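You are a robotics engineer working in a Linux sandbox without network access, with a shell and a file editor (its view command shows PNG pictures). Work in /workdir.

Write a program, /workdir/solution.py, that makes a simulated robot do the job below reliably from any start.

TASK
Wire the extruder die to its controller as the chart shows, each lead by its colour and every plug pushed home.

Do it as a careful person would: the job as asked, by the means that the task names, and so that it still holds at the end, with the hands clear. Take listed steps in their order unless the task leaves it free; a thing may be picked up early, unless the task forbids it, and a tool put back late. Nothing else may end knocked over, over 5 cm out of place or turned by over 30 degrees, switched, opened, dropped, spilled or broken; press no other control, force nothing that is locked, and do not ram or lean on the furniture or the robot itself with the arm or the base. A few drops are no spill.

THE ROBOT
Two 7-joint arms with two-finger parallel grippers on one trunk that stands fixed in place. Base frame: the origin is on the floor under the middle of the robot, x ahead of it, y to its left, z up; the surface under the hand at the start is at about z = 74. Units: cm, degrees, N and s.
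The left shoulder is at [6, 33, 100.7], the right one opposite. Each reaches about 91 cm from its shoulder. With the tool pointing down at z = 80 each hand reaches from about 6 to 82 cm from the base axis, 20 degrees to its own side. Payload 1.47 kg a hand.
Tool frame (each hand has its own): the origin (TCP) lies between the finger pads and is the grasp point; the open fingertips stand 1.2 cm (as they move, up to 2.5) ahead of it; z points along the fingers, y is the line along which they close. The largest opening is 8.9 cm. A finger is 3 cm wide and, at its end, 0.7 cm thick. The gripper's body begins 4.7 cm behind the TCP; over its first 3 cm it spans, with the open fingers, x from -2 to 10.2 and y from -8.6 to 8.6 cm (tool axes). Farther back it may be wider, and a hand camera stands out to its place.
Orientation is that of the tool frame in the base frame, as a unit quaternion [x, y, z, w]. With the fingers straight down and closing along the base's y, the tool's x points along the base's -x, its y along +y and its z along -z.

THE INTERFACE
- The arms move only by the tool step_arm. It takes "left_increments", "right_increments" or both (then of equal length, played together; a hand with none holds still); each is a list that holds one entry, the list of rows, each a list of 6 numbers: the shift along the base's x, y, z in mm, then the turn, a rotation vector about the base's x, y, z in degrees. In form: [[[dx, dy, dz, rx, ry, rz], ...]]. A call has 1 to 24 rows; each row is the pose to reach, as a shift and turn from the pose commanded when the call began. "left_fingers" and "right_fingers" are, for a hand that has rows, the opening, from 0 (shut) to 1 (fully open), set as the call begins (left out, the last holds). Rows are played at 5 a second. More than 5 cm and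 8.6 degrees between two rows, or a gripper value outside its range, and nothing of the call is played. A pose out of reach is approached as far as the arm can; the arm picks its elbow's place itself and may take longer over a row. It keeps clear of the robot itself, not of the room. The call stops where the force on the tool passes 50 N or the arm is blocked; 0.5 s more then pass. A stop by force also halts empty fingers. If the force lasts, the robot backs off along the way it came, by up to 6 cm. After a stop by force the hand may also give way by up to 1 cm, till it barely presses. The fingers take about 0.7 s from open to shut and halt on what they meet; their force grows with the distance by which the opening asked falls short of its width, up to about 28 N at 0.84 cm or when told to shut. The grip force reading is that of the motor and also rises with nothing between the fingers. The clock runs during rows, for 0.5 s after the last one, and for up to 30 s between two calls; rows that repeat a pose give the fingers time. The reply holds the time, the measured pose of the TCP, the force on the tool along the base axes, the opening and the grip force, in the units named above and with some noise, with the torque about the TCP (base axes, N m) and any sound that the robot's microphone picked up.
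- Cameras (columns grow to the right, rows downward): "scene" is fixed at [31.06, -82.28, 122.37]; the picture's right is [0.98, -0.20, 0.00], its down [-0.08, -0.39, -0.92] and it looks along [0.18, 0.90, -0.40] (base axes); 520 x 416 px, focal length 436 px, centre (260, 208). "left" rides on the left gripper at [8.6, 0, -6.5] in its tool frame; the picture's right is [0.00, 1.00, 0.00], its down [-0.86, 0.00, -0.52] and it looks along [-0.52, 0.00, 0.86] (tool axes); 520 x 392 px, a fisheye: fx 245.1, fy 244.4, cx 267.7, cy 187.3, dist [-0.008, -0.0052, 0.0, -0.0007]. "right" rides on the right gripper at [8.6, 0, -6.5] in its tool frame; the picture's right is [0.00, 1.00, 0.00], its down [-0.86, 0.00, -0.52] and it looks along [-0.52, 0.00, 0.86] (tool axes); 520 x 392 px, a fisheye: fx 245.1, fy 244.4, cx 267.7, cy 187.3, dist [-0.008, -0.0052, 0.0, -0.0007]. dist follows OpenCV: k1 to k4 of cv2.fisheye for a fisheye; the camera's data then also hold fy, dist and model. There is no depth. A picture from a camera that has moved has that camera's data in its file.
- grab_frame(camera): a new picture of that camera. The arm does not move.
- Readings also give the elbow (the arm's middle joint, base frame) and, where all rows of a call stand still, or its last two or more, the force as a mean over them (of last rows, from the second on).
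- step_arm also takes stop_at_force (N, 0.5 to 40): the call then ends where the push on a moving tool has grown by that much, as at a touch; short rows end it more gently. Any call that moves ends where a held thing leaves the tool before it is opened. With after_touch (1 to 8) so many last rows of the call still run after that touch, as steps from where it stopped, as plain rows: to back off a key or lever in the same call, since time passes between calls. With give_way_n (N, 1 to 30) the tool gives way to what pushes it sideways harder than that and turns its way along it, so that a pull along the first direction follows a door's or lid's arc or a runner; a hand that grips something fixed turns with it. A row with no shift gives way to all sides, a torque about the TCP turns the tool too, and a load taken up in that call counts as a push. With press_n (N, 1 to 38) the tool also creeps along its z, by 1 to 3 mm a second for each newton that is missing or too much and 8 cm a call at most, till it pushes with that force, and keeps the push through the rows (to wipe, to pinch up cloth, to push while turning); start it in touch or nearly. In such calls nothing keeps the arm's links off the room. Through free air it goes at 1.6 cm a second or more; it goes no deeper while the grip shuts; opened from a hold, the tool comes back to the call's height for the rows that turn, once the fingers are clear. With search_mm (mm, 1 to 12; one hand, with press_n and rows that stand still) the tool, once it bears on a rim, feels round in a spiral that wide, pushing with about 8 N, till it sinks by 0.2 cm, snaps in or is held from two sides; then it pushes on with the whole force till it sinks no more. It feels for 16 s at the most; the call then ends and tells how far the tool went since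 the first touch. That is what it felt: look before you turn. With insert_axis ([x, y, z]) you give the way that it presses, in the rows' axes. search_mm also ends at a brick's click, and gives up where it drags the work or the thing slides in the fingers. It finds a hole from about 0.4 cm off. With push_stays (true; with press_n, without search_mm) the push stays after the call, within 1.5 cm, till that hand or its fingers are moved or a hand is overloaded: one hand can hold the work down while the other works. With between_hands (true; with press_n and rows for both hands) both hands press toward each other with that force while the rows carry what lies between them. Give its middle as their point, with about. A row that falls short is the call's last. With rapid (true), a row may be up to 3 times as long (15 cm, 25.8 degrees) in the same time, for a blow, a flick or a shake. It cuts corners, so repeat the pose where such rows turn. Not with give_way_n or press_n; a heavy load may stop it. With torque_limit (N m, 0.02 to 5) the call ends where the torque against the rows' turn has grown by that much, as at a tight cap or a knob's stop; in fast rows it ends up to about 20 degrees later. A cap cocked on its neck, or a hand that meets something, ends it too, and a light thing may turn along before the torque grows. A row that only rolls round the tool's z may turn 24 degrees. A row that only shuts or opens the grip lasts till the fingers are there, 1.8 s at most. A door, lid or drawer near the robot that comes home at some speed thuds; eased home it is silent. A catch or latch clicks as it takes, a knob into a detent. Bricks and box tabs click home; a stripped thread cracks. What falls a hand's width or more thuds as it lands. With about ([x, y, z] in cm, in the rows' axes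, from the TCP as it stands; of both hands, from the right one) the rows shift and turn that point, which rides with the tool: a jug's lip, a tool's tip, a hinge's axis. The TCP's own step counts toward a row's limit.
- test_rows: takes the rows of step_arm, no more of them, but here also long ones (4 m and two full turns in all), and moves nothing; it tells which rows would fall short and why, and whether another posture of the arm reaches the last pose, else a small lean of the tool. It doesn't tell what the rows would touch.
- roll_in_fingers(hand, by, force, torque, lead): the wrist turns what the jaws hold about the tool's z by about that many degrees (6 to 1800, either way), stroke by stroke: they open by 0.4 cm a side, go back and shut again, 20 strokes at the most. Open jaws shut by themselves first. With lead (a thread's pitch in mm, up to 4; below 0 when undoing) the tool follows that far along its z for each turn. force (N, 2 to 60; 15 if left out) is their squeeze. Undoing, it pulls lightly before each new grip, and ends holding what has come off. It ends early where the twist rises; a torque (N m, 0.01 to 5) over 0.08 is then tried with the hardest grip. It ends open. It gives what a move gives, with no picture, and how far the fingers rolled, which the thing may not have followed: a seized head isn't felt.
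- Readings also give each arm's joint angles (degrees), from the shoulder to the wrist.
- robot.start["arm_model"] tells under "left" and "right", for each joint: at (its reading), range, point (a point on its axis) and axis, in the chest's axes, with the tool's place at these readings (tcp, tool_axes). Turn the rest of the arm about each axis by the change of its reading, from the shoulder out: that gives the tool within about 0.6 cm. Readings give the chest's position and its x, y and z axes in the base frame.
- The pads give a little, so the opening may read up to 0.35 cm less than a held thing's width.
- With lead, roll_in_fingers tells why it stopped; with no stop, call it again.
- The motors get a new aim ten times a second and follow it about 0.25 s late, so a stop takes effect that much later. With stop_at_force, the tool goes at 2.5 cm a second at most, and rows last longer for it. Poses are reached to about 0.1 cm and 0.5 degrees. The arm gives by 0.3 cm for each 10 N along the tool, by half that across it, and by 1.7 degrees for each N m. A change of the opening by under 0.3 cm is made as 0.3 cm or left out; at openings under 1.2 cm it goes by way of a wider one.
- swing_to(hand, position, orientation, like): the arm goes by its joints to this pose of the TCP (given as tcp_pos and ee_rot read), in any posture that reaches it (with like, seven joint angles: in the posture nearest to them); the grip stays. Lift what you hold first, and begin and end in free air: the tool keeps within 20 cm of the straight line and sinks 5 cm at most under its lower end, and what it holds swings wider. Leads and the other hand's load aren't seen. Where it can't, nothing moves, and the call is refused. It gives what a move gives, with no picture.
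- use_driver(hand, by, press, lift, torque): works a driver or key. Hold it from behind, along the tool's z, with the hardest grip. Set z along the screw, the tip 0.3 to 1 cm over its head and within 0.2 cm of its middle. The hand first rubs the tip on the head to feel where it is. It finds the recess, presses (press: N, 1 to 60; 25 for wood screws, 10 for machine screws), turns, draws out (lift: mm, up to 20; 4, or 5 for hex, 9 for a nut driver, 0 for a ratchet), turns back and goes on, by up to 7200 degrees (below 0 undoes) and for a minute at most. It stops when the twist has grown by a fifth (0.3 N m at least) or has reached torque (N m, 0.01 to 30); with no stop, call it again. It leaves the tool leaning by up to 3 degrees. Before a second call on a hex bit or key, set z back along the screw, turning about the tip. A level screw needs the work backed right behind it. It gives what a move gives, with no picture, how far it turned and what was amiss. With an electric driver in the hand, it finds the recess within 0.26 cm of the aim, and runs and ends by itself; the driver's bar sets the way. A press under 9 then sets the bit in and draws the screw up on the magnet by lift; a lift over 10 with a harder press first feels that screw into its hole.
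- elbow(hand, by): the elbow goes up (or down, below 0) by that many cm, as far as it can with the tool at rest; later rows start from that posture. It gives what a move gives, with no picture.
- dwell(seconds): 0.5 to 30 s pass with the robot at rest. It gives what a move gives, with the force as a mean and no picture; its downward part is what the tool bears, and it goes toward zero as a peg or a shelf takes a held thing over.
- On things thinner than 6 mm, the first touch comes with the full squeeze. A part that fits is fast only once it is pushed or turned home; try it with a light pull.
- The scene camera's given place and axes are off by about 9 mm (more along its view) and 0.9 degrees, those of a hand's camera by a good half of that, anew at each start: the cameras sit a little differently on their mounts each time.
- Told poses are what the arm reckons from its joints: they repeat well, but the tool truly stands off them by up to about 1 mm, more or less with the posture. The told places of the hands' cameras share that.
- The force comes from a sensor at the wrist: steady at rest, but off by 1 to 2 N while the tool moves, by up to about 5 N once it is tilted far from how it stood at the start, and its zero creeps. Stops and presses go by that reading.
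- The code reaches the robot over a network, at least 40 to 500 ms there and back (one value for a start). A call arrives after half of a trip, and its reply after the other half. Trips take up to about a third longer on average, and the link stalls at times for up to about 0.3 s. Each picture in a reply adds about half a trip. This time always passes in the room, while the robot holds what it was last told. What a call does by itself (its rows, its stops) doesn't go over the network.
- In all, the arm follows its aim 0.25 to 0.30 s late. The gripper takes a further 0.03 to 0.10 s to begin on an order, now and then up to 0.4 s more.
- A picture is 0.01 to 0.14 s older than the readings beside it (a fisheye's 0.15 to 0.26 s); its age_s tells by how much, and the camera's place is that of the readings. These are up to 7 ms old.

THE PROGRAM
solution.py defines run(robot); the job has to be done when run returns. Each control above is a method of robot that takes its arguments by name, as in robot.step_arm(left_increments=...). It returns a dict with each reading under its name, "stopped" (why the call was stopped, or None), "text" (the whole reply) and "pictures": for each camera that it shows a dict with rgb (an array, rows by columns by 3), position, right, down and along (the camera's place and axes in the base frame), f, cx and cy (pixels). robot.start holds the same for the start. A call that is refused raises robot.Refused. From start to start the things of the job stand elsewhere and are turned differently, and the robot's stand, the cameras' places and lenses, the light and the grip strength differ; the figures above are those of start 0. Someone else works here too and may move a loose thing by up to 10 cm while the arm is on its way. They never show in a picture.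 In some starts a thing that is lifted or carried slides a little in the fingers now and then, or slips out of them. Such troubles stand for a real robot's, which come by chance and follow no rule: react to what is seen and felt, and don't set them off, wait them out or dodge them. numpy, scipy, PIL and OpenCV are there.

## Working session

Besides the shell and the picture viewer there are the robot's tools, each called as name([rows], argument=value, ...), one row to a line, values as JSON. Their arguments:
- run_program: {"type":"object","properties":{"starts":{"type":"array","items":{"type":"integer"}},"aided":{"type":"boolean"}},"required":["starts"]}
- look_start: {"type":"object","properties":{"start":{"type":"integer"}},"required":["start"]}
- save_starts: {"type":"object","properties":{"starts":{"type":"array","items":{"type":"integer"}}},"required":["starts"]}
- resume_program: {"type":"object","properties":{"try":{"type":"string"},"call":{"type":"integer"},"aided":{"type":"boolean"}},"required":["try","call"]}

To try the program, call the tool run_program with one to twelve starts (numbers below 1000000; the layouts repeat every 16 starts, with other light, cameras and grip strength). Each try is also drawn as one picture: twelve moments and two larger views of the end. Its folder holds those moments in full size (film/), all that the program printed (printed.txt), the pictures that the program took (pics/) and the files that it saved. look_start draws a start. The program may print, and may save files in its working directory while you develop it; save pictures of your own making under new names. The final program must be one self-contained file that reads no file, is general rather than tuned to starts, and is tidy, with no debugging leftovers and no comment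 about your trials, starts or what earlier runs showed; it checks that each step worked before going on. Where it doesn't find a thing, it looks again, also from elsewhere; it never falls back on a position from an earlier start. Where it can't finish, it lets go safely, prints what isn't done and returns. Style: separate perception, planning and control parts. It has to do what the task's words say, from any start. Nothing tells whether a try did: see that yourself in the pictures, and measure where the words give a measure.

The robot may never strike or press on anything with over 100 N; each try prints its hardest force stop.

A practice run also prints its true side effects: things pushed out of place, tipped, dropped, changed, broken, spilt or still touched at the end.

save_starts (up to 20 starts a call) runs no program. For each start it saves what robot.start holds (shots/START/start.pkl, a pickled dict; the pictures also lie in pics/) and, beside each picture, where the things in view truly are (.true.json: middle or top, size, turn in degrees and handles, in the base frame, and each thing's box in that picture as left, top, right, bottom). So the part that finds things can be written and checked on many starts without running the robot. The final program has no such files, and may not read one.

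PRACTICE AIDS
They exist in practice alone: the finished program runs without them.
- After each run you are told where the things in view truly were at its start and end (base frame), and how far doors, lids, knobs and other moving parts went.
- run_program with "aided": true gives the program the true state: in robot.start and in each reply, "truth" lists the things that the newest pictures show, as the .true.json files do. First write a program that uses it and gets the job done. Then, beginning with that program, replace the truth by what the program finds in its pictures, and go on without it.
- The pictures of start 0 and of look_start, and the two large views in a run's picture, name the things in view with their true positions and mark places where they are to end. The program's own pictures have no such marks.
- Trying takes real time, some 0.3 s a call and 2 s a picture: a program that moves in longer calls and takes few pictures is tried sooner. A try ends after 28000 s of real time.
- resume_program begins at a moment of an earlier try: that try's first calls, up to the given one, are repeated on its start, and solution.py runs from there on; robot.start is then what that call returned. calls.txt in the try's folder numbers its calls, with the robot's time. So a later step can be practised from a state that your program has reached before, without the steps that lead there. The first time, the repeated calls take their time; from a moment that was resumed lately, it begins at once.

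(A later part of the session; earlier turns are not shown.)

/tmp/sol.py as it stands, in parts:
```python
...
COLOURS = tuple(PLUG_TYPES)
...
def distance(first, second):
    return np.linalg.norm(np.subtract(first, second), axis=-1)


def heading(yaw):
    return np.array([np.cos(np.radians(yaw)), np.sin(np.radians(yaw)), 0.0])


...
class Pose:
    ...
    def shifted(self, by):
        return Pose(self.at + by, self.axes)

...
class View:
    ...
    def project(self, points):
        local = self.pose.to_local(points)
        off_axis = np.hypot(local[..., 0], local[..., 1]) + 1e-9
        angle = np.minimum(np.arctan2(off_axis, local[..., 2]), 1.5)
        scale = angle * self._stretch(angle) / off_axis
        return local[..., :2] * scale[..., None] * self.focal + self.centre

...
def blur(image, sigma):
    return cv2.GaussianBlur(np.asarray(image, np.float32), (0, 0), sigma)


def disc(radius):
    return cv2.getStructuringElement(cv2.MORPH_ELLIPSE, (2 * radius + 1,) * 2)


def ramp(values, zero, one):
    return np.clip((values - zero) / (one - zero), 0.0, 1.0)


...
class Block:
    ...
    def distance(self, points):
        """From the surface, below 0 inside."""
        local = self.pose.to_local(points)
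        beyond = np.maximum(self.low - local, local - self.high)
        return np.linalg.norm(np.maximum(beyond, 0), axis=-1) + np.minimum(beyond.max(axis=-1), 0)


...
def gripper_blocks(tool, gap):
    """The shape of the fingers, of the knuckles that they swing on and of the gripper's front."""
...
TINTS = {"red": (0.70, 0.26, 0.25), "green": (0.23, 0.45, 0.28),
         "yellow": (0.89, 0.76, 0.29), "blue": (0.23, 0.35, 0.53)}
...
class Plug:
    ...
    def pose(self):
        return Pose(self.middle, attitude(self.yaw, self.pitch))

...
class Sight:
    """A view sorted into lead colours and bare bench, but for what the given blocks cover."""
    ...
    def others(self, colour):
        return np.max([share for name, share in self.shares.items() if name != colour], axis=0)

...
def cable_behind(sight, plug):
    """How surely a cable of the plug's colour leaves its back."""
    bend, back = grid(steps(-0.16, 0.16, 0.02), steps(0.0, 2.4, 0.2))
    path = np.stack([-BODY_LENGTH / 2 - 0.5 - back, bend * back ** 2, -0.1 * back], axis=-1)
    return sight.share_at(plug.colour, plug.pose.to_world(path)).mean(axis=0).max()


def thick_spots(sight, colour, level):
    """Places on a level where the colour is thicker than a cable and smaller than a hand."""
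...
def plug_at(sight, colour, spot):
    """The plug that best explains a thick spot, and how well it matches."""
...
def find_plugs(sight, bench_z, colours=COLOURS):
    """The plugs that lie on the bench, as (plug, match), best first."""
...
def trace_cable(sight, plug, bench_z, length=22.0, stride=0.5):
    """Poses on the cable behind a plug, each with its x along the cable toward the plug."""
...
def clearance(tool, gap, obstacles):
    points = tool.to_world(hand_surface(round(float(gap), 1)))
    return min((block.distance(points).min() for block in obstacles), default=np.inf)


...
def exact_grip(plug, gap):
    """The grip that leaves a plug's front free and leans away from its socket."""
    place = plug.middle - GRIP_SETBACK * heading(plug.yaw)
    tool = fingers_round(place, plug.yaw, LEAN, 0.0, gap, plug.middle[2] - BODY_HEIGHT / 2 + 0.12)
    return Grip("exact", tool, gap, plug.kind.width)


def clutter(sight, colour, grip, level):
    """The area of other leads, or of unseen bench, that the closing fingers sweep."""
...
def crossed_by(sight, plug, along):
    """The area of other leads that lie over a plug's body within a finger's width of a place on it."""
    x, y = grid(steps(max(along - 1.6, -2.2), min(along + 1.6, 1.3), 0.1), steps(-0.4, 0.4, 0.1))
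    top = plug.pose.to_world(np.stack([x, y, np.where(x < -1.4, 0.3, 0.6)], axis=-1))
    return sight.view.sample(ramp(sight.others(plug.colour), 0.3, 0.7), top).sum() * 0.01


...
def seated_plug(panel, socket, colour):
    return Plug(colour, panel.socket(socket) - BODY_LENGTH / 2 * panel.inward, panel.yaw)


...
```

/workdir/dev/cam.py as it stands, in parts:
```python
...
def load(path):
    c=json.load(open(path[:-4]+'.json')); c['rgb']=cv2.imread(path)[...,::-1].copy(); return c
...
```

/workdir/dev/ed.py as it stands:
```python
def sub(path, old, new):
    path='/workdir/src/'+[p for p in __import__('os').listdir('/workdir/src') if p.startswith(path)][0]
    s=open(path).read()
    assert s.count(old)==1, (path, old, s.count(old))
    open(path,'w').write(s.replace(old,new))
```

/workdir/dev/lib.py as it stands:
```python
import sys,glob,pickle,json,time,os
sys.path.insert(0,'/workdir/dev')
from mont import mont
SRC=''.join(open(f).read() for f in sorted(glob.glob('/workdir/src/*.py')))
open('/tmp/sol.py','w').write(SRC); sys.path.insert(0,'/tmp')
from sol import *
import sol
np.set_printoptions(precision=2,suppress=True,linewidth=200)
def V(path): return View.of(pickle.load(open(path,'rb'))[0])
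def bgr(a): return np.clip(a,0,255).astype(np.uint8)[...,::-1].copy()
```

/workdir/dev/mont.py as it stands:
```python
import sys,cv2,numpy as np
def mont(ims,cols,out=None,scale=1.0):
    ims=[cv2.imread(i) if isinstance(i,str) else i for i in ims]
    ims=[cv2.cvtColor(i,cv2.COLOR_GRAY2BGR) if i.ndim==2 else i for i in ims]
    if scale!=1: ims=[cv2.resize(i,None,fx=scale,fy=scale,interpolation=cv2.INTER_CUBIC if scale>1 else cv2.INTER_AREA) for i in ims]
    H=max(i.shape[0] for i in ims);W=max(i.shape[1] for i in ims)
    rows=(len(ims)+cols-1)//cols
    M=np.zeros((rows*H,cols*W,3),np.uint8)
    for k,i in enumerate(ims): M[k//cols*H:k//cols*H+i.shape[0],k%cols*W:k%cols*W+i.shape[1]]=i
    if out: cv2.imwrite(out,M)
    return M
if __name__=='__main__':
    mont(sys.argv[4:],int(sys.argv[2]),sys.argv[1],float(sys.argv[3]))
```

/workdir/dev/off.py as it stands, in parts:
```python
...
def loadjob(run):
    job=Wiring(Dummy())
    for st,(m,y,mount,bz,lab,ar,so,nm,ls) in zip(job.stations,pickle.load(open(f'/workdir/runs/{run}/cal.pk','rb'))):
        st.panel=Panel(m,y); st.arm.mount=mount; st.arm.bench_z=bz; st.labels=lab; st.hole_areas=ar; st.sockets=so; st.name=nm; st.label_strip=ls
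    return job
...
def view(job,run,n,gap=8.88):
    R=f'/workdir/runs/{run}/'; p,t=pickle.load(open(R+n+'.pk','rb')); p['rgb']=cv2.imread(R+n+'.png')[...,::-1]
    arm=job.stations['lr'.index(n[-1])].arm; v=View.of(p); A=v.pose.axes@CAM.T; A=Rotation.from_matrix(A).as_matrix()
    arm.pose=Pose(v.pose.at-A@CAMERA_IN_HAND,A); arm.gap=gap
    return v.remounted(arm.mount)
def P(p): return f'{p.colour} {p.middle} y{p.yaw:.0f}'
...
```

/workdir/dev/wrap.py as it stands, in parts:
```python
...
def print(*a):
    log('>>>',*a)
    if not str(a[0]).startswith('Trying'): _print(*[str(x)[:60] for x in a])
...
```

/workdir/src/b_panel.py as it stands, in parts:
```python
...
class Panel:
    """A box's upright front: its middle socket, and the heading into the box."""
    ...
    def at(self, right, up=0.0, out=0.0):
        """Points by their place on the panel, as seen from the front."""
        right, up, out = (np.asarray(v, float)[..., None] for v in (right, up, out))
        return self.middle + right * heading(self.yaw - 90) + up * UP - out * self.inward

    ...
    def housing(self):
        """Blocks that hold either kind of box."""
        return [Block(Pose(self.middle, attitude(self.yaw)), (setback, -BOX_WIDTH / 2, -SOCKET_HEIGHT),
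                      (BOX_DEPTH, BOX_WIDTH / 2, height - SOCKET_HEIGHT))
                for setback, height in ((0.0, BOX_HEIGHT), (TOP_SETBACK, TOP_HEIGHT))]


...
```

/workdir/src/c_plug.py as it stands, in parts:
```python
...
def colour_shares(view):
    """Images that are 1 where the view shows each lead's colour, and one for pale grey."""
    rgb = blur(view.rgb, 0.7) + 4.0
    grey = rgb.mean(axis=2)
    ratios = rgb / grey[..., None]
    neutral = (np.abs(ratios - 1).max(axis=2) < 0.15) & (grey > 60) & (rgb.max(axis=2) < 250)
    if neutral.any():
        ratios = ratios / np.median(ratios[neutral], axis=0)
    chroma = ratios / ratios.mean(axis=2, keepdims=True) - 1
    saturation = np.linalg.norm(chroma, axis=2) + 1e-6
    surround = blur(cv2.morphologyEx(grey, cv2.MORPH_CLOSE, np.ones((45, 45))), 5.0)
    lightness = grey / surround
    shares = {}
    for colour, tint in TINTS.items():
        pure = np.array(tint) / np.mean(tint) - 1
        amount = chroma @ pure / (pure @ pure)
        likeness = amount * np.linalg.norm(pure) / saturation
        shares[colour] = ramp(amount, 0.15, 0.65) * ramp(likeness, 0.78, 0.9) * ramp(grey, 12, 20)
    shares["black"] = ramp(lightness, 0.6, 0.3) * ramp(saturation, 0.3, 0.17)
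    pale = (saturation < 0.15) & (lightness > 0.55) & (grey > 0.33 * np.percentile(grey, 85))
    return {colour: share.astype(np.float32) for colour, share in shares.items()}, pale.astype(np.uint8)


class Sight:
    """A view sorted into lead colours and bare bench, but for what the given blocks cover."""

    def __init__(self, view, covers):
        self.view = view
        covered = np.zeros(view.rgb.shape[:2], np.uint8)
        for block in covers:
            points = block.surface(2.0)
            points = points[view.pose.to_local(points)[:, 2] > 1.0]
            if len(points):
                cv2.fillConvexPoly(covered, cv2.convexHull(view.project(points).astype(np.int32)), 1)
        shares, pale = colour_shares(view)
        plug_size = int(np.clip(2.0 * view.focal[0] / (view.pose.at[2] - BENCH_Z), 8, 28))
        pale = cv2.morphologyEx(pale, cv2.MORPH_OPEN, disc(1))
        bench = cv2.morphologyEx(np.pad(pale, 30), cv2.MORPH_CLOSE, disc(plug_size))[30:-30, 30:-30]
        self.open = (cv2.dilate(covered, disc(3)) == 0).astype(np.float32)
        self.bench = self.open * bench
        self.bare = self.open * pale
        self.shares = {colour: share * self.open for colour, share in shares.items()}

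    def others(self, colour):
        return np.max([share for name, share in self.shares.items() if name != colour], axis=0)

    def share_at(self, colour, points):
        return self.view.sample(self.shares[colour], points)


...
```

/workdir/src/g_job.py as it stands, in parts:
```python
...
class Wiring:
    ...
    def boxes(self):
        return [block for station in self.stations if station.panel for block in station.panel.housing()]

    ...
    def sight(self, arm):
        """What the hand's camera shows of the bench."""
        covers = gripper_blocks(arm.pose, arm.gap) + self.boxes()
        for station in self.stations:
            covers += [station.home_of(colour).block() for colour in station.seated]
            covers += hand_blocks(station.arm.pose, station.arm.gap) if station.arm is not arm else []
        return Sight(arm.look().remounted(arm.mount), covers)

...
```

```bash
cd /workdir && sed -n 1,34p runs/016_start101/log.txt | cut -c1-150; grep -A12 -E "^102 " runs/016_start101/log.txt | cut -c1-170 | tail -12;  grep -E "^(10[7-9]|22[1-3]|27[2-4]) " runs/016_start101/log.txt | cut -c1-170
```

```text
  1 t2 l n6 fing=1 [ 42.97  23.01 100.9 ] y-0 l17.9 F0,0,0 g 8.87 J39,-33,-18,144,-21,53,-148
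  2 PIC v002l
  3 t4 r n6 fing=1 [ 42.93 -10.97 100.88] y0 l17.8 F-0,0,-0 g 8.87 J57,-21,-20,134,-22,53,-131
  4 PIC v004r
  5 t5 r n2  [ 42.99 -13.23 100.82] y0 l17.9 F-0,0,-0 g 8.87 J56,-24,-21,136,-23,53,-133
  6 t7 l n5 fing=1 [ 52.59  20.76 106.6 ] y-0 l-12.7 F0,0,0 g 8.87 J40,13,-31,84,9,97,-172
  7 swing_to left None [136.0, -31.4, -100.8, 83.2, -23.6, 100.9, -145.9]
  8 PIC v008l
  9 t11 r n4  [ 42.96 -24.94 100.9 ] y0 l17.9 F-0,0,-0 g 8.87 J49,-38,-29,144,-30,56,-144
 10 t14 l n11 fing=0.16 [49.6   9.1  78.06] y-0 l0.1 F0,0,0 g 1.37 J154,-40,-121,119,-47,49,-119
 11 t16 l n17 stop=3 [49.57  9.   76.9 ] y0 l0.2 F-0,0,1 g 1.37 J155,-41,-122,119,-49,48,-118 the force on the tool changed by as much
 12 t17 l n2  [49.57  9.02 77.36] y-0 l0.2 F0,0,0 g 1.37 J154,-41,-122,119,-49,48,-118
 13 t19 l n13 stop=3 [49.6   9.   76.91] y0 l0.0 F-0,0,1 g 1.37 J154,-42,-122,119,-49,48,-118 the force on the tool changed by as much
 14 t20 l n4  [49.55  9.02 85.96] y-0 l-0.0 F0,0,0 g 1.37 J145,-33,-110,117,-38,57,-124
--- BENCH 74.40822177419126
 15 t21 r n2  [ 42.95 -27.26 100.89] y0 l17.9 F0,-0,-0 g 8.87 J48,-40,-31,145,-31,57,-146
 16 t23 l n5 fing=1 [48.51  6.83 92.48] y21 l18.0 F0,0,0 g 8.83 J141,-11,-102,124,-35,50,-98
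 17 PIC v017l
 18 t25 l n4 fing=1 [56.02  9.58 89.33] y21 l25.9 F-0,0,0 g 8.83 J154,-23,-119,118,-59,49,-88
 19 PIC v019l
 20 t27 l n4 fing=1 [55.3   9.61 86.31] y7 l12.3 F-0,-0,0 g 8.83 J149,-32,-115,116,-50,50,-112
 21 PIC v021l
 22 t29 l n5 fing=1 [57.12  9.92 84.3 ] y37 l13.7 F0,0,0 g 8.83 J162,-35,-126,108,-51,56,-82
 23 PIC v023l
 24 t31 l n6 fing=1 [54.33  9.09 87.33] y72 l12.1 F0,0,0 g 8.83 J162,-34,-122,104,-44,68,-50
 25 PIC v025l
 26 t34 l n8 fing=1 [58.15 10.64 90.36] y22 l8.0 F0,0,-0 g 8.83 J149,-39,-110,103,-49,66,-103
 27 PIC v027l
--- PANEL Panel(middle=array([61.84, 12.13, 79.31]), yaw=np.float64(21.953591029861624)) [-0.22  0.74 -0.29 -0.17  0.91 -0.86] [0.26 0.14 0.26 0.12 0.
 28 t36 l n7 fing=1 [ 52.82  21.12 107.33] y0 l-13.0 F0,-0,0 g 8.83 J136,-38,-94,80,-30,105,-142
 29 t38 r n5 fing=1 [ 51.41 -20.88 106.76] y0 l-13.1 F-0,-0,1 g 8.87 J55,14,-49,86,12,97,-174
 30 swing_to right None [132.4, -29.7, -98.4, 85.9, -22.0, 100.3, -146.2]
 31 PIC v031r
 32 t43 r n10 fing=0.16 [ 46.12 -19.45  78.06] y0 l-0.0 F-0,0,0 g 1.37 J131,-29,-114,136,-44,40,-130
    track 0.97 [ 0.11 -0.01  0.  ] 0.1
    loose bla 53,-32,-91 | bla 55,21,87 | blu 47,27,92 | blu 51,-24,-89 | gre 46,-29,-101 | red 44,21,87 | red 40,-31,-95 | yel 38,26,84 | yel 31,-26,-99
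=== NEXT ('die', 'blue [46.81 27.14 75.01] y92 p-0', 'exact gap2.9 w1.60 c0.00 y92 roll0 [46.85 26.04 77.29]', '') 
103 t185 l n13 fing=0.33 [46.63 32.72 85.72] y92 l-20.2 F-0,0,0 g 2.96 J81,-26,-88,139,-8,44,-88
104 PIC v104l
--- CLOSE blue [46.65 27.23 75.01] y91 p0 exact gap2.9 w1.60 c0.00 y91 roll0 [46.67 26.13 77.29] 
105 t188 l n9 fing=0.33 [46.68 25.71 78.85] y91 l14.0 F0,0,0 g 2.96 J75,21,-59,137,8,37,-78
106 t190 l n7 stop=4 [46.7  26.15 77.29] y91 l14.0 F0,-0,0 g 2.96 J72,23,-55,137,10,34,-80
107 t192 l n4 fing=0 [46.7  26.14 77.29] y91 l14.0 F0,-0,0 g 1.6 J72,23,-55,137,10,34,-80
108 t193 r n4  [ 51.59 -30.24 107.35] y0 l-13.3 F-0,-0,1 g 8.87 J118,-34,-90,87,-28,104,-153
109 t198 l n20  [59.59  2.16 83.26] y20 l15.8 F-15,5,24 g 1.6 J61,34,-32,103,11,35,-132
>>> Trying again: the left hand was stopped with the plug: it fell short.
107 t192 l n4 fing=0 [46.7  26.14 77.29] y91 l14.0 F0,-0,0 g 1.6 J72,23,-55,137,10,34,-80
108 t193 r n4  [ 51.59 -30.24 107.35] y0 l-13.3 F-0,-0,1 g 8.87 J118,-34,-90,87,-28,104,-153
109 t198 l n20  [59.59  2.16 83.26] y20 l15.8 F-15,5,24 g 1.6 J61,34,-32,103,11,35,-132
221 t402 l n7 stop=4 [39.13 -5.32 77.34] y-3 l14.3 F-0,0,0 g 2.89 J171,-45,-115,123,-74,52,-80
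222 t404 l n4 fing=0 [39.12 -5.32 77.34] y-3 l14.3 F0,0,0 g 1.6 J171,-45,-115,123,-74,52,-80
223 t408 l n19  [59.42  2.44 83.5 ] y22 l14.8 F-1,0,0 g 1.6 J167,-50,-120,96,-64,63,-89 the force on the tool passed its limit a
272 t506 l n4 fing=0 [38.86  8.8  77.29] y20 l14.1 F0,0,0 g 1.6 J100,16,-57,148,2,17,-117
273 t507 r n3  [ 51.64 -30.23 107.37] y0 l-13.0 F0,0,1 g 8.87 J118,-36,-88,87,-30,105,-152
274 t512 l n19  [59.69  2.27 83.31] y21 l15.3 F-10,9,26 g 1.6 J167,-48,-122,98,-63,57,-89
```

```bash
cd /workdir/runs/016_start101 && ls v0[0-2]*l.png v05*l.png v07*l.png; python3 ../../dev/mont.py /tmp/m.png 3 1.0 $(ls v0[0-2]*l.png | tail -5) $(ls v05*l.png | head -1)
```

```text
v002l.png
v008l.png
v017l.png
v019l.png
v021l.png
v023l.png
v025l.png
v027l.png
v057l.png
v074l.png
v077l.png
```

View /tmp/m.png

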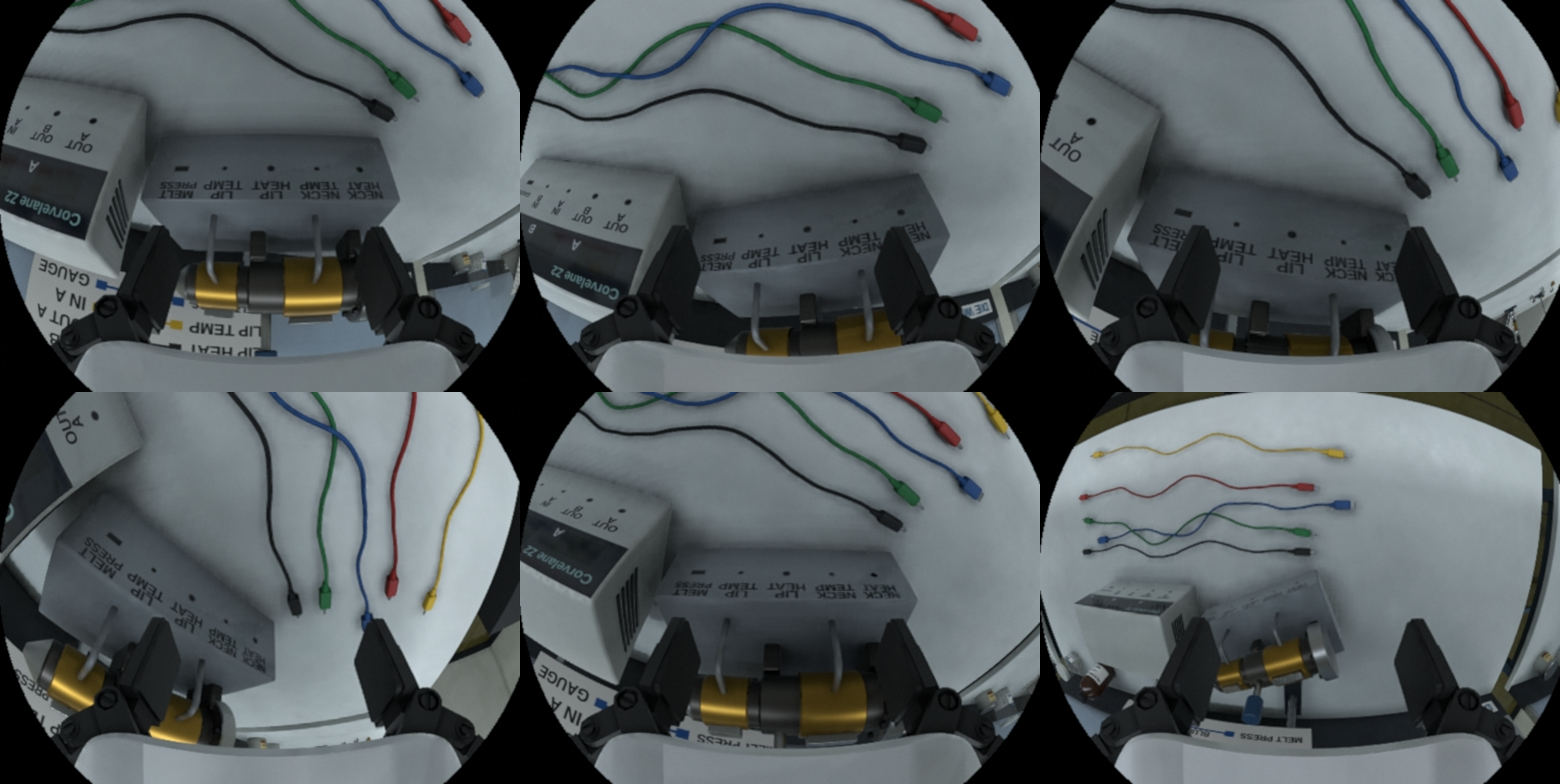

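```bash
cd /workdir && grep -H -E "^--- (BENCH|PANEL)" runs/016_start*/log.txt | sed 's/runs.016_start//; s/.log.txt:---//; s/Panel(middle=array//; s/yaw=np.float64//' | cut -c1-100; grep -h -B2 "^--- BENCH" runs/016_start{96,97,98}/log.txt | grep stop= | cut -c1-110
```

```text
101 BENCH 74.40822177419126
101 PANEL ([61.84, 12.13, 79.31]), (21.953591029861624)) [-0.22  0.74 -0.29 -0.17  0.91 -0.86] [0.26
101 BENCH 74.37522998569844
101 PANEL ([ 60.61, -11.64,  79.28]), (-2.019300287160363)) [-0.17  0.37 -0.78 -0.39  0.65  0.15] [0
103 BENCH 74.03082397071755
103 PANEL ([64.94, 22.02, 78.93]), (-5.118605641384115)) [ 0.51 -0.29 -1.34  0.08 -0.06 -0.81] [0.29
103 BENCH 73.97224181385673
103 PANEL ([65.88, -8.78, 78.87]), (-4.651646020581296)) [ 0.22 -0.2  -0.81 -0.33 -0.22  0.23] [0.3 
104 BENCH 74.01523816566846
104 PANEL ([62.28, 27.57, 78.92]), (-3.7559091293844102)) [ 0.18 -0.11 -1.21 -0.19 -0.33  0.53] [0.2
104 BENCH 74.02745279641627
104 PANEL ([61.8 , -4.24, 78.93]), (11.030825389174586)) [ 0.07 -0.15 -0.97  0.05  0.24  0.09] [0.29
96 BENCH 74.03262790053284
96 PANEL ([54.93, 20.99, 78.93]), (5.324247373163526)) [-0.05  0.51 -0.72 -0.09 -0.27 -0.15] [0.28 0
96 BENCH 74.38543236450329
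96 PANEL ([ 56.29, -11.27,  79.29]), (-5.355815957031308)) [ 0.15  0.56  0.15 -0.05 -0.43 -0.7 ] [0.
97 BENCH 74.04822177419126
97 PANEL ([53.82, 23.26, 78.95]), (3.8322596116733583)) [ 0.14  0.4  -0.92  0.14  0.36 -0.44] [0.28 
97 BENCH 74.01821577982125
97 PANEL ([58.32, -4.6 , 78.92]), (-5.344734868048522)) [ 0.19  0.27 -0.49 -0.65 -0.13 -0.32] [0.32 
98 BENCH 74.03121255071459
98 PANEL ([65.94, 36.66, 78.93]), (-7.5114066036682585)) [ 0.29  0.07 -0.19  0.22  0.01 -0.06] [0.28
98 BENCH 73.99121255071458
98 PANEL ([66.38,  6.07, 78.89]), (-7.6579837603914545)) [ 0.52 -0.53  0.62  0.01  0.48 -0.01] [0.31
  9 t13 l n17 stop=3 [41.12 27.97 76.53] y-0 l-0.0 F0,-1,0 g 1.44 J102,-35,-100,148,-58,41,-130 the force on t
 31 t44 r n13 stop=3 [ 41.89 -17.53  76.89] y0 l-0.1 F0,0,1 g 1.36 J131,-26,-112,142,-44,36,-125 the force on 
  8 t14 l n17 stop=3 [36.21 28.41 76.55] y0 l-0.0 F0,-0,1 g 1.37 J88,-43,-90,156,-68,48,-124 the force on the 
 27 t46 r n16 stop=3 [ 41.22 -12.31  76.52] y-0 l0.0 F0,-1,1 g 1.37 J150,-23,-123,140,-37,33,-122 the force on
  9 t14 l n16 stop=3 [53.36 46.01 76.53] y-0 l0.0 F0,-0,0 g 1.36 J103,-50,-114,119,-59,54,-156 the force on th
 28 t41 r n16 stop=3 [50.64 -0.8  76.49] y-0 l0.0 F-0,-0,1 g 1.36 J24,32,13,109,-11,40,-137 the force on the t
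```

```bash
cd /workdir/dev && cat > t_spot.py <<'E'
from off import *
ims=[]
for run,n,sp in (('016_start101','v008l',(49.6,9)),('016_start101','v031r',(46.1,-19.45)),('016_start96',sorted(os.path.basename(f)[:-4] for f in glob.glob('/workdir/runs/016_start96/v02*r.png'))[0],(41.9,-17.5))):
    job=loadjob(run); v=view(job,run,n); arm=job.stations['lr'.index(n[-1])].arm
    s=Sight(v,gripper_blocks(arm.pose,arm.gap)+job.boxes())
    a=bgr(v.rgb*1.4); p=v.project(np.array([*sp,74.]))
    b=bgr(np.stack([s.others(None),1-s.bare,1-s.bench],-1)*255)
    for im in (a,b): cv2.circle(im,tuple(p.astype(int)),12,(255,0,255),1)
    x0=int(np.clip(p[0]-130,0,260)); y0=int(np.clip(p[1]-100,0,190))
    ims.append(np.vstack([cv2.resize(i[y0:y0+200,x0:x0+260],None,fx=2,fy=2) for i in (a,b)]))
cv2.imwrite('/tmp/m.png',np.hstack(ims))
E
python3 t_spot.py
```

```text
(no output)
```

View /tmp/m.png

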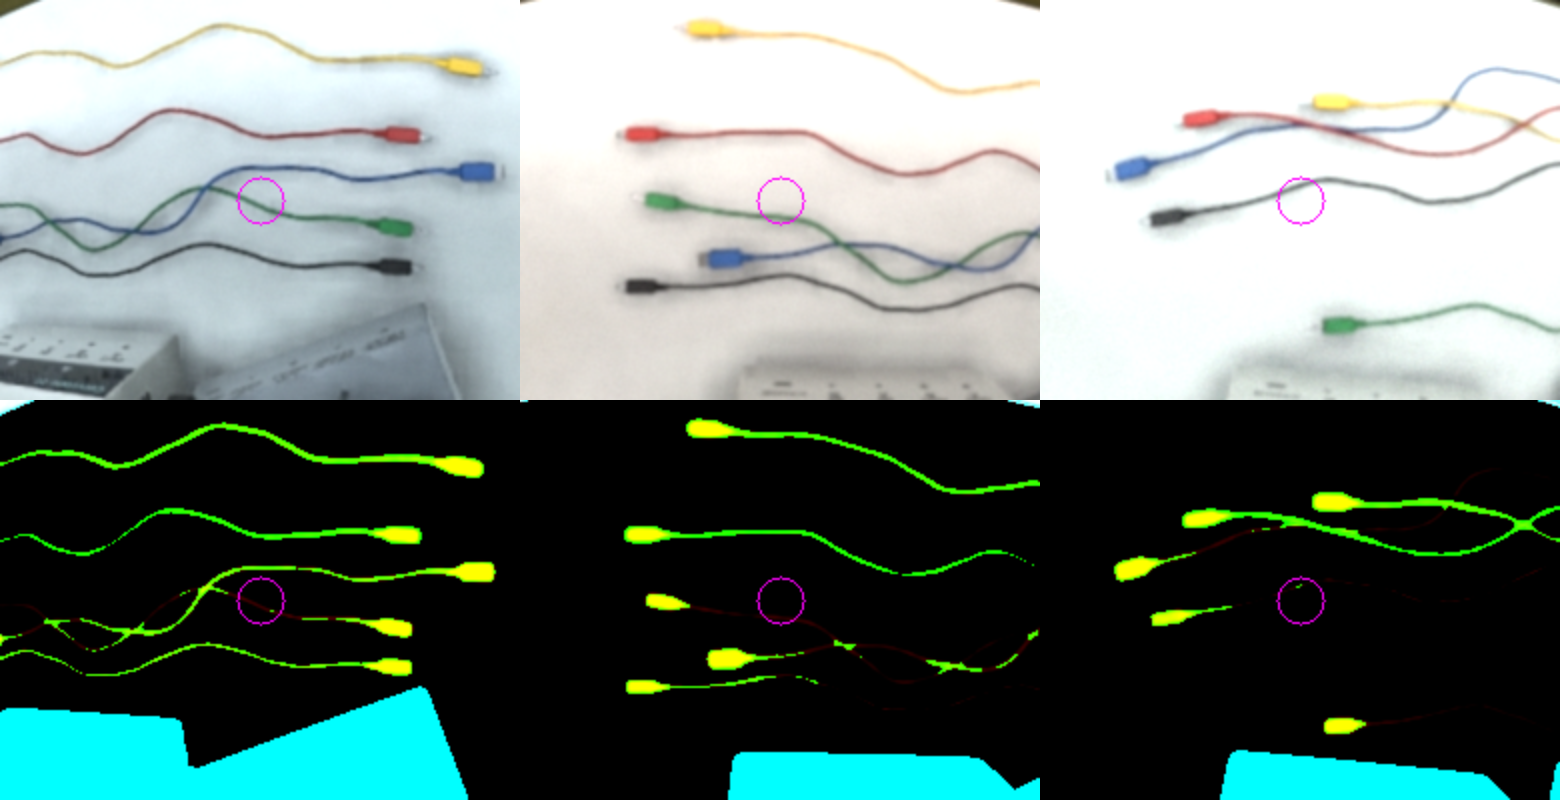

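```bash
cd /workdir/runs && grep -B1 "^--- CLOSE" 016_start98/log.txt | grep PIC | sed -n '4,8p' | awk '{print $3}' | tr '\n' ' '; grep -B1 "^--- CLOSE" 016_start96/log.txt | grep PIC | sed -n '3,4p' | awk '{print $3}'| tr '\n' ' '; grep -E "loose" 016_start96/log.txt | sed -n '1,3p;11,14p' | cut -c1-220; cd 016_start98;  python3 ../../dev/mont.py /tmp/m.png 3 1.0 $(grep -B1 "^--- CLOSE" log.txt | grep PIC | sed -n '4,6p' | awk '{print $3".png"}') ../016_start96/$(grep -B1 "^--- CLOSE" ../016_start96/log.txt | grep PIC | sed -n '3p' | awk '{print $3".png"}') $(ls ../016_start96/v05*r.png | head -1) $(ls ../016_start96/v22*r.png | tail -1)
```

```text
v097l v109l v121l v133l v145l v086l v098l     loose bla 43,-28,-81 | bla 35,23,98 | blu 39,-31,-78 | blu 28,19,94 | gre 52,-14,-86 | gre 48,38,94 | red 35,-25,-83 | red 28,26,97 | yel 33,-15,-89 | yel 30,37,93
    loose bla 42,-25,-85 | blu 39,-31,-78 | blu 28,19,94 | gre 52,-14,-86 | gre 48,38,94 | red 35,-25,-83 | red 28,26,97 | yel 33,-15,-89 | yel 30,37,94
    loose blu 39,-31,-78 | blu 28,19,93 | gre 52,-14,-85 | gre 48,38,94 | red 35,-25,-83 | red 28,26,97 | yel 33,-15,-89 | yel 30,37,93
    loose blu 39,-31,-78 | blu 28,19,90
    loose blu 39,-31,-80
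    loose 
    loose 
```

View /tmp/m.png

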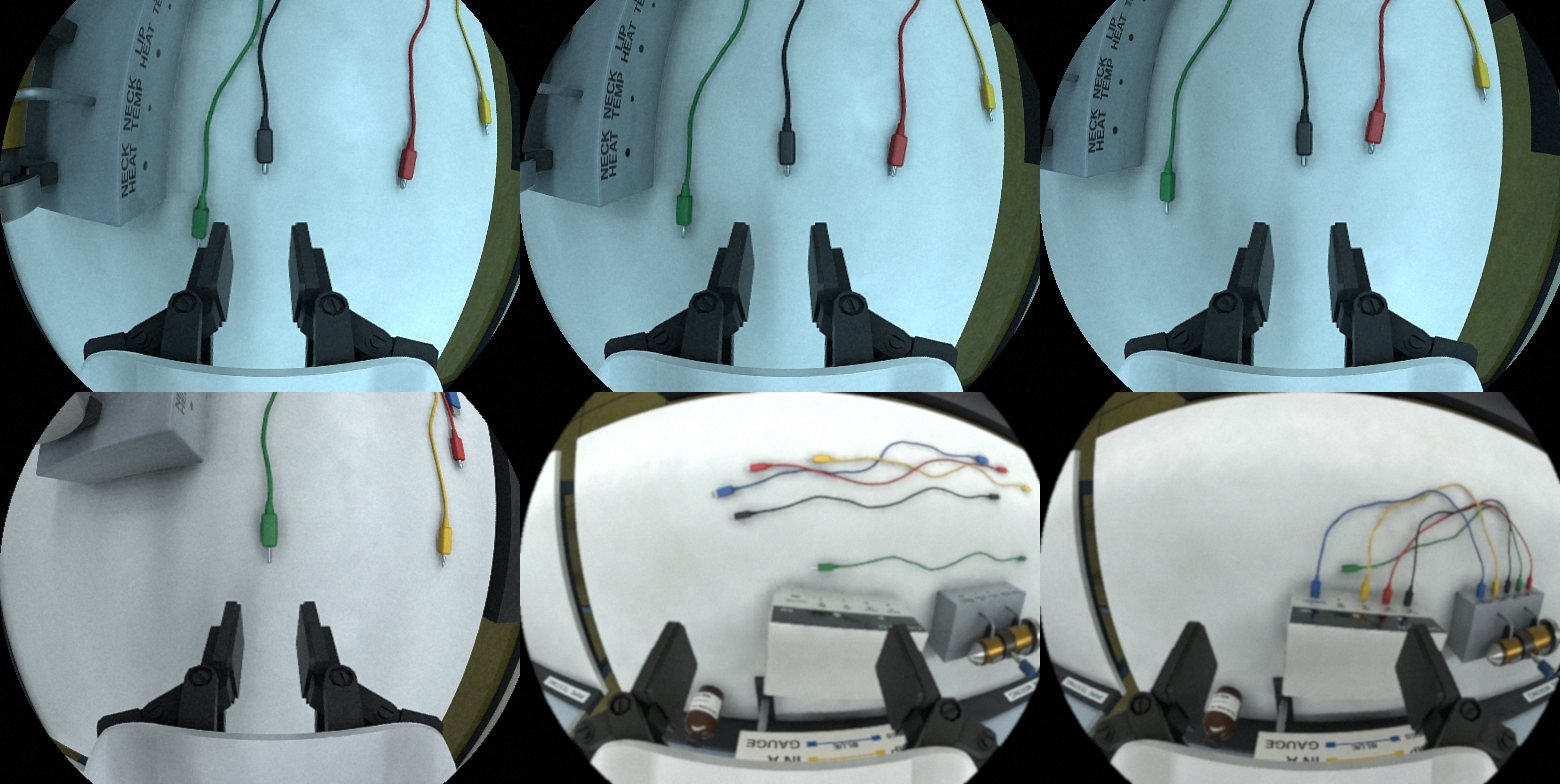

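```bash
cd /workdir/dev && cat > t_crowd.py <<'E'
from off import *
def panels(k):
    T={}
    for f in glob.glob(f'/workdir/shots/{k}/**/*.true.json',recursive=True):
        d=json.load(open(f)); d=d if isinstance(d,list) else d.get('things',d)
        for t in d: T[t['name']]=t
    out=[]
    for nm in ('extruder die','heater controller'):
        t=T.get(nm)
        if not t: out.append(None); continue
        y=t['yaw']+90; c=np.array(t['centre']); c[2]=78.9; out.append(Panel(c-6.55*heading(y),y))
    return out
if __name__=='__main__':
  for k in range(16):
    ps=panels(k)
    if None in ps: print(k,'missing'); continue
    s=''
    for i,p in enumerate(ps):
        cl=[]
        for sock in range(5):
            pl=seated_plug(p,sock,'blue'); t=exact_grip(pl,1.6).tool
            cl.append(min(clearance(t.shifted(-b*p.inward),g,ps[1-i].housing()) for b,g in ((0,2.6),(1.2,1.6),(3.2,1.6))))
        s+=f' | {p.middle[:2]} y{p.yaw:.0f} min{min(cl):.1f}@{np.argmin(cl)}'
    print(k,s)
E
python3 t_crowd.py
```

```text
0 missing
1 missing
2 missing
3 missing
4 missing
5 missing
6 missing
7 missing
8 missing
9 missing
10 missing
11 missing
12 missing
13 missing
14 missing
15 missing
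```

```bash
cd /workdir/dev && cat > t_dbg.py <<'E'
from off import *
job=loadjob('016_start98'); v=view(job,'016_start98','v109l',2.9); arm=job.stations[0].arm; s=job.__class__.sight.__wrapped__ if 0 else Sight(v,gripper_blocks(arm.pose,2.9)+job.boxes())
p=[q for q,_ in find_plugs(s,74.03) if q.colour=='black'][0]; g=exact_grip(p,2.6); print(P(p),clutter(s,'black',g,74.3),crossed_by(s,p,0))
c=v.project(p.middle).astype(int); print(v.rgb[c[1],c[0]],v.rgb[c[1],c[0]+30],{k:round(float(x[c[1]-8:c[1]+8,c[0]-12:c[0]+12].max()),2) for k,x in s.shares.items()})
job=loadjob('016_start96')
for n in sorted(os.path.basename(f)[:-4] for f in glob.glob('/workdir/runs/016_start96/v*r.png'))[-32::4]:
    v=view(job,'016_start96',n); arm=job.stations[1].arm; s=Sight(v,gripper_blocks(arm.pose,8.88)+job.boxes())
    if v.pose.at[2]<105: continue
    sp=[q for q in thick_spots(s,'green',74.98) if distance(q[:2],(52,-13))<4]
    r=[plug_at(s,'green',q) for q in sp]
    print(n,[(P(a),round(m,2),round(cable_behind(s,a),2),len(trace_cable(s,a,74.38))) for a,m in r])
E
python3 t_dbg.py
```

```text
black [55.36 45.26 74.63] y89 0.20670034 0.081059836
[40. 56. 63.] [156. 202. 217.] {'red': 0.0, 'green': 0.0, 'yellow': 0.0, 'blue': 0.45, 'black': 1.0}
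v120r [('green [ 51.79 -12.64  74.98] y-87', np.float64(0.8), np.float32(0.27), 0)]
v166r [('green [ 51.99 -12.96  74.98] y-84', np.float64(0.81), np.float32(0.29), 0)]
v214r [('green [ 51.98 -12.9   74.98] y-85', np.float64(0.81), np.float32(0.14), 0)]
v237r [('green [ 51.95 -12.91  74.98] y-84', np.float64(0.8), np.float32(0.14), 0)]
v256r [('green [ 51.88 -12.89  74.98] y-84', np.float64(0.79), np.float32(0.09), 0)]
```

```bash
cd /workdir && ls shots/0 shots/0/* | head; ls runs | tr '\n' ' '; python3 - <<'E'
import pickle,glob,json
t=pickle.load(open(glob.glob('/workdir/runs/008_start17/truth.pkl')[0],'rb'))
print([x for x in t if 'lead' not in x['name'] and 'plug' not in x['name']][:3])
f=glob.glob('/workdir/**/000_scene.true.json',recursive=True); print(len(f),f[:2]); print(str(json.load(open(f[0])))[:300])
E
```

```text
shots/0/start.pkl

shots/0:
pics
start.pkl

shots/0/pics:
000_left.json
000_left.png
000_left.true.json
002_start0 003_start0 003_start16 003_start32 004_start0 005_start0 006_start0 007_start0 008_start17 008_start18 008_start19 008_start20 008_start21 008_start22 008_start23 008_start24 008_start25 008_start26 008_start29 008_start48 009_start4 010_start4 011_start4 012_start4 013_start0 014_start52 014_start54 015_start51 015_start57 015_start68 015_start70 016_start101 016_start103 016_start104 016_start96 016_start97 016_start98 [{'name': 'extruder die', 'centre': [60.3, 23.8, 85.7], 'size': [23.0, 13.0, 23.5], 'yaw': -86.0, 'tilt': 0, 'foot_top_z': [74.0, 97.5]}, {'name': 'heater controller', 'centre': [64.8, -5.3, 81.2], 'size': [23.0, 13.0, 14.4], 'yaw': -95.0, 'tilt': 0, 'foot_top_z': [74.0, 88.4]}]
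16 ['/workdir/shots/3/pics/000_scene.true.json', '/workdir/shots/8/pics/000_scene.true.json']
{'time_s': 0.0, 'things': [{'name': 'yellow lead', 'centre': [33.1, -2.7, 74.2], 'corners': [[37.4, -26.2, 74.6], [28.7, 20.8, 74.6], [28.7, 20.8, 74.6], [37.4, -26.2, 74.6]], 'top_z': 74.6, 'box': [126, 272, 275, 377]}, {'name': 'yellow plug', 'centre': [28.2, 23.1, 74.6], 'size': [1.3, 1.2, 5.2], 
```

```bash
cd /workdir/dev && cat > t_crowd.py <<'E'
from off import *
def things(k):
    T=[]
    for f in glob.glob(f'/workdir/shots/{k}/pics/*.true.json'): T+=json.load(open(f))['things']
    for f in glob.glob('/workdir/runs/008_start*/truth.pkl'):
        if int(f.split('start')[1].split('/')[0])%16==k: T+=pickle.load(open(f,'rb'))
    return T
def panels(k):
    T={t['name']:t for t in things(k)}
    out=[]
    for nm in ('extruder die','heater controller'):
        t=T.get(nm)
        if not t: out.append(None); continue
        y=t['yaw']+90; c=np.array(t['centre']); c[2]=78.9; out.append(Panel(c-6.55*heading(y),y))
    return out
if __name__=='__main__':
  for k in range(16):
    ps=panels(k)
    if None in ps: print(k,'missing',[p and (p.middle,p.yaw) for p in ps]); continue
    s=''
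    for i,p in enumerate(ps):
        cl=[]
        for sock in range(5):
            pl=seated_plug(p,sock,'blue'); t=exact_grip(pl,1.6).tool
            cl.append(min(clearance(t.shifted(-b*p.inward),g,ps[1-i].housing()) for b,g in ((0,2.6),(1.2,1.6),(3.2,1.6))))
        s+=f' | {p.middle[:2]} y{p.yaw:.0f} min{min(cl):.1f}@{np.argmin(cl)}'
    print(k,s)
E
python3 t_crowd.py
```

```text
0  | [54.97 21.03] y5 min7.0@4 | [ 56.29 -11.22] y-6 min6.3@0
1  | [53.77 23.34] y4 min6.6@4 | [58.27 -4.73] y-5 min1.8@0
2  | [65.9 36.7] y-7 min7.5@4 | [66.5  6.1] y-7 min4.4@0
3 missing [None, (array([58.56, -7.04, 78.9 ]), 3.0)]
4  | [63.95 13.6 ] y0 min3.4@4 | [ 63.67 -15.57] y5 min4.8@0
5 missing [None, (array([ 60.65, -11.47,  78.9 ]), -2.0)]
6  | [54.27 22.73] y5 min7.1@4 | [55.13 -9.48] y-9 min6.1@0
7  | [64.97 21.97] y-5 min7.1@4 | [65.97 -8.84] y-4 min4.8@0
8  | [62.26 27.64] y-3 min6.3@4 | [61.77 -4.35] y11 min8.0@0
9 missing [None, (array([55.75, -8.7 , 78.9 ]), 0.0)]
10 missing [None, (array([69.16, -0.04, 78.9 ]), 3.0)]
11 missing [None, (array([ 59.05, -15.33,  78.9 ]), 2.0)]
12 missing [(array([54.25, 28.23, 78.9 ]), -2.0), None]
13  | [65.4 27.7] y-7 min8.5@4 | [65.57 -3.85] y-11 min5.1@0
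14 missing [None, None]
15 missing [(array([58.43, 17.52, 78.9 ]), -9.0), None]
```

```bash
cd /workdir
python3 - <<'E'
import sys; sys.path.insert(0,'dev')
from ed import sub
sub('c','''    neutral = (np.abs(ratios - 1).max(axis=2) < 0.15) & (grey > 60) & (rgb.max(axis=2) < 250)
    if neutral.any():
        ratios = ratios / np.median(ratios[neutral], axis=0)
''','''    for cast in (0.35, 0.12):
        neutral = (np.abs(ratios - 1).max(axis=2) < cast) & (grey > 60) & (rgb.max(axis=2) < 250)
        if neutral.any():
            ratios = ratios / np.median(ratios[neutral], axis=0)
''')
sub('c','''class Sight:
''','''def colour_strands(view, width):
    """Images that are 1 where a line of each lead's colour, narrower than width, lies on a paler ground.

    A thin cable is told by the light that it takes from the ground, which holds however blurred it is.
    """
    rgb = blur(view.rgb, 0.9) + 4.0
    taken = 1 - rgb / blur(cv2.morphologyEx(rgb, cv2.MORPH_CLOSE, disc(width // 2)), 2.0)
    strength = np.linalg.norm(taken, axis=2)
    spectra = 1 - np.array([TINTS.get(colour, (0.0, 0.0, 0.0)) for colour in COLOURS])
    nearest = (blur(taken, 1.0) @ (spectra / np.linalg.norm(spectra, axis=1, keepdims=True)).T).argmax(axis=2)
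    return {colour: ramp(strength, 0.15, 0.4) * (nearest == k) for k, colour in enumerate(COLOURS)}


class Sight:
''')
sub('c','''        self.shares = {colour: share * self.open for colour, share in shares.items()}
''','''        self.shares = {colour: share * self.open for colour, share in shares.items()}
        self.leads = {colour: np.maximum(strand * self.open, self.shares[colour])
                      for colour, strand in colour_strands(view, 2 * plug_size // 3).items()}
''')
E
cd dev; cat > t_strand.py <<'E'
from off import *
PAL={'red':(255,40,40),'green':(0,200,0),'yellow':(255,230,0),'blue':(40,90,255),'black':(170,170,170)}
ims=[]
for a in sys.argv[1:]:
    run,n=a.split(':')
    job=loadjob(run); v=view(job,run,n); arm=job.stations['lr'.index(n[-1])].arm
    s=Sight(v,gripper_blocks(arm.pose,8.88 if v.pose.at[2]>105 else 2.9)+job.boxes())
    o=sum(s.leads[c][...,None]*np.array(PAL[c]) for c in PAL)
    ims.append(np.vstack([bgr(v.rgb)[:260],bgr(o)[:260]]))
while len(ims)%3: ims.append(0*ims[0])
cv2.imwrite('/tmp/m.png',np.vstack([np.hstack(ims[i:i+3]) for i in range(0,len(ims),3)]))
E
python3 t_strand.py 016_start101:v008l 016_start101:v031r 016_start96:v256r 016_start98:v109l 016_start96:v120r 015_start70:v241l
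```

```text
(no output)
```

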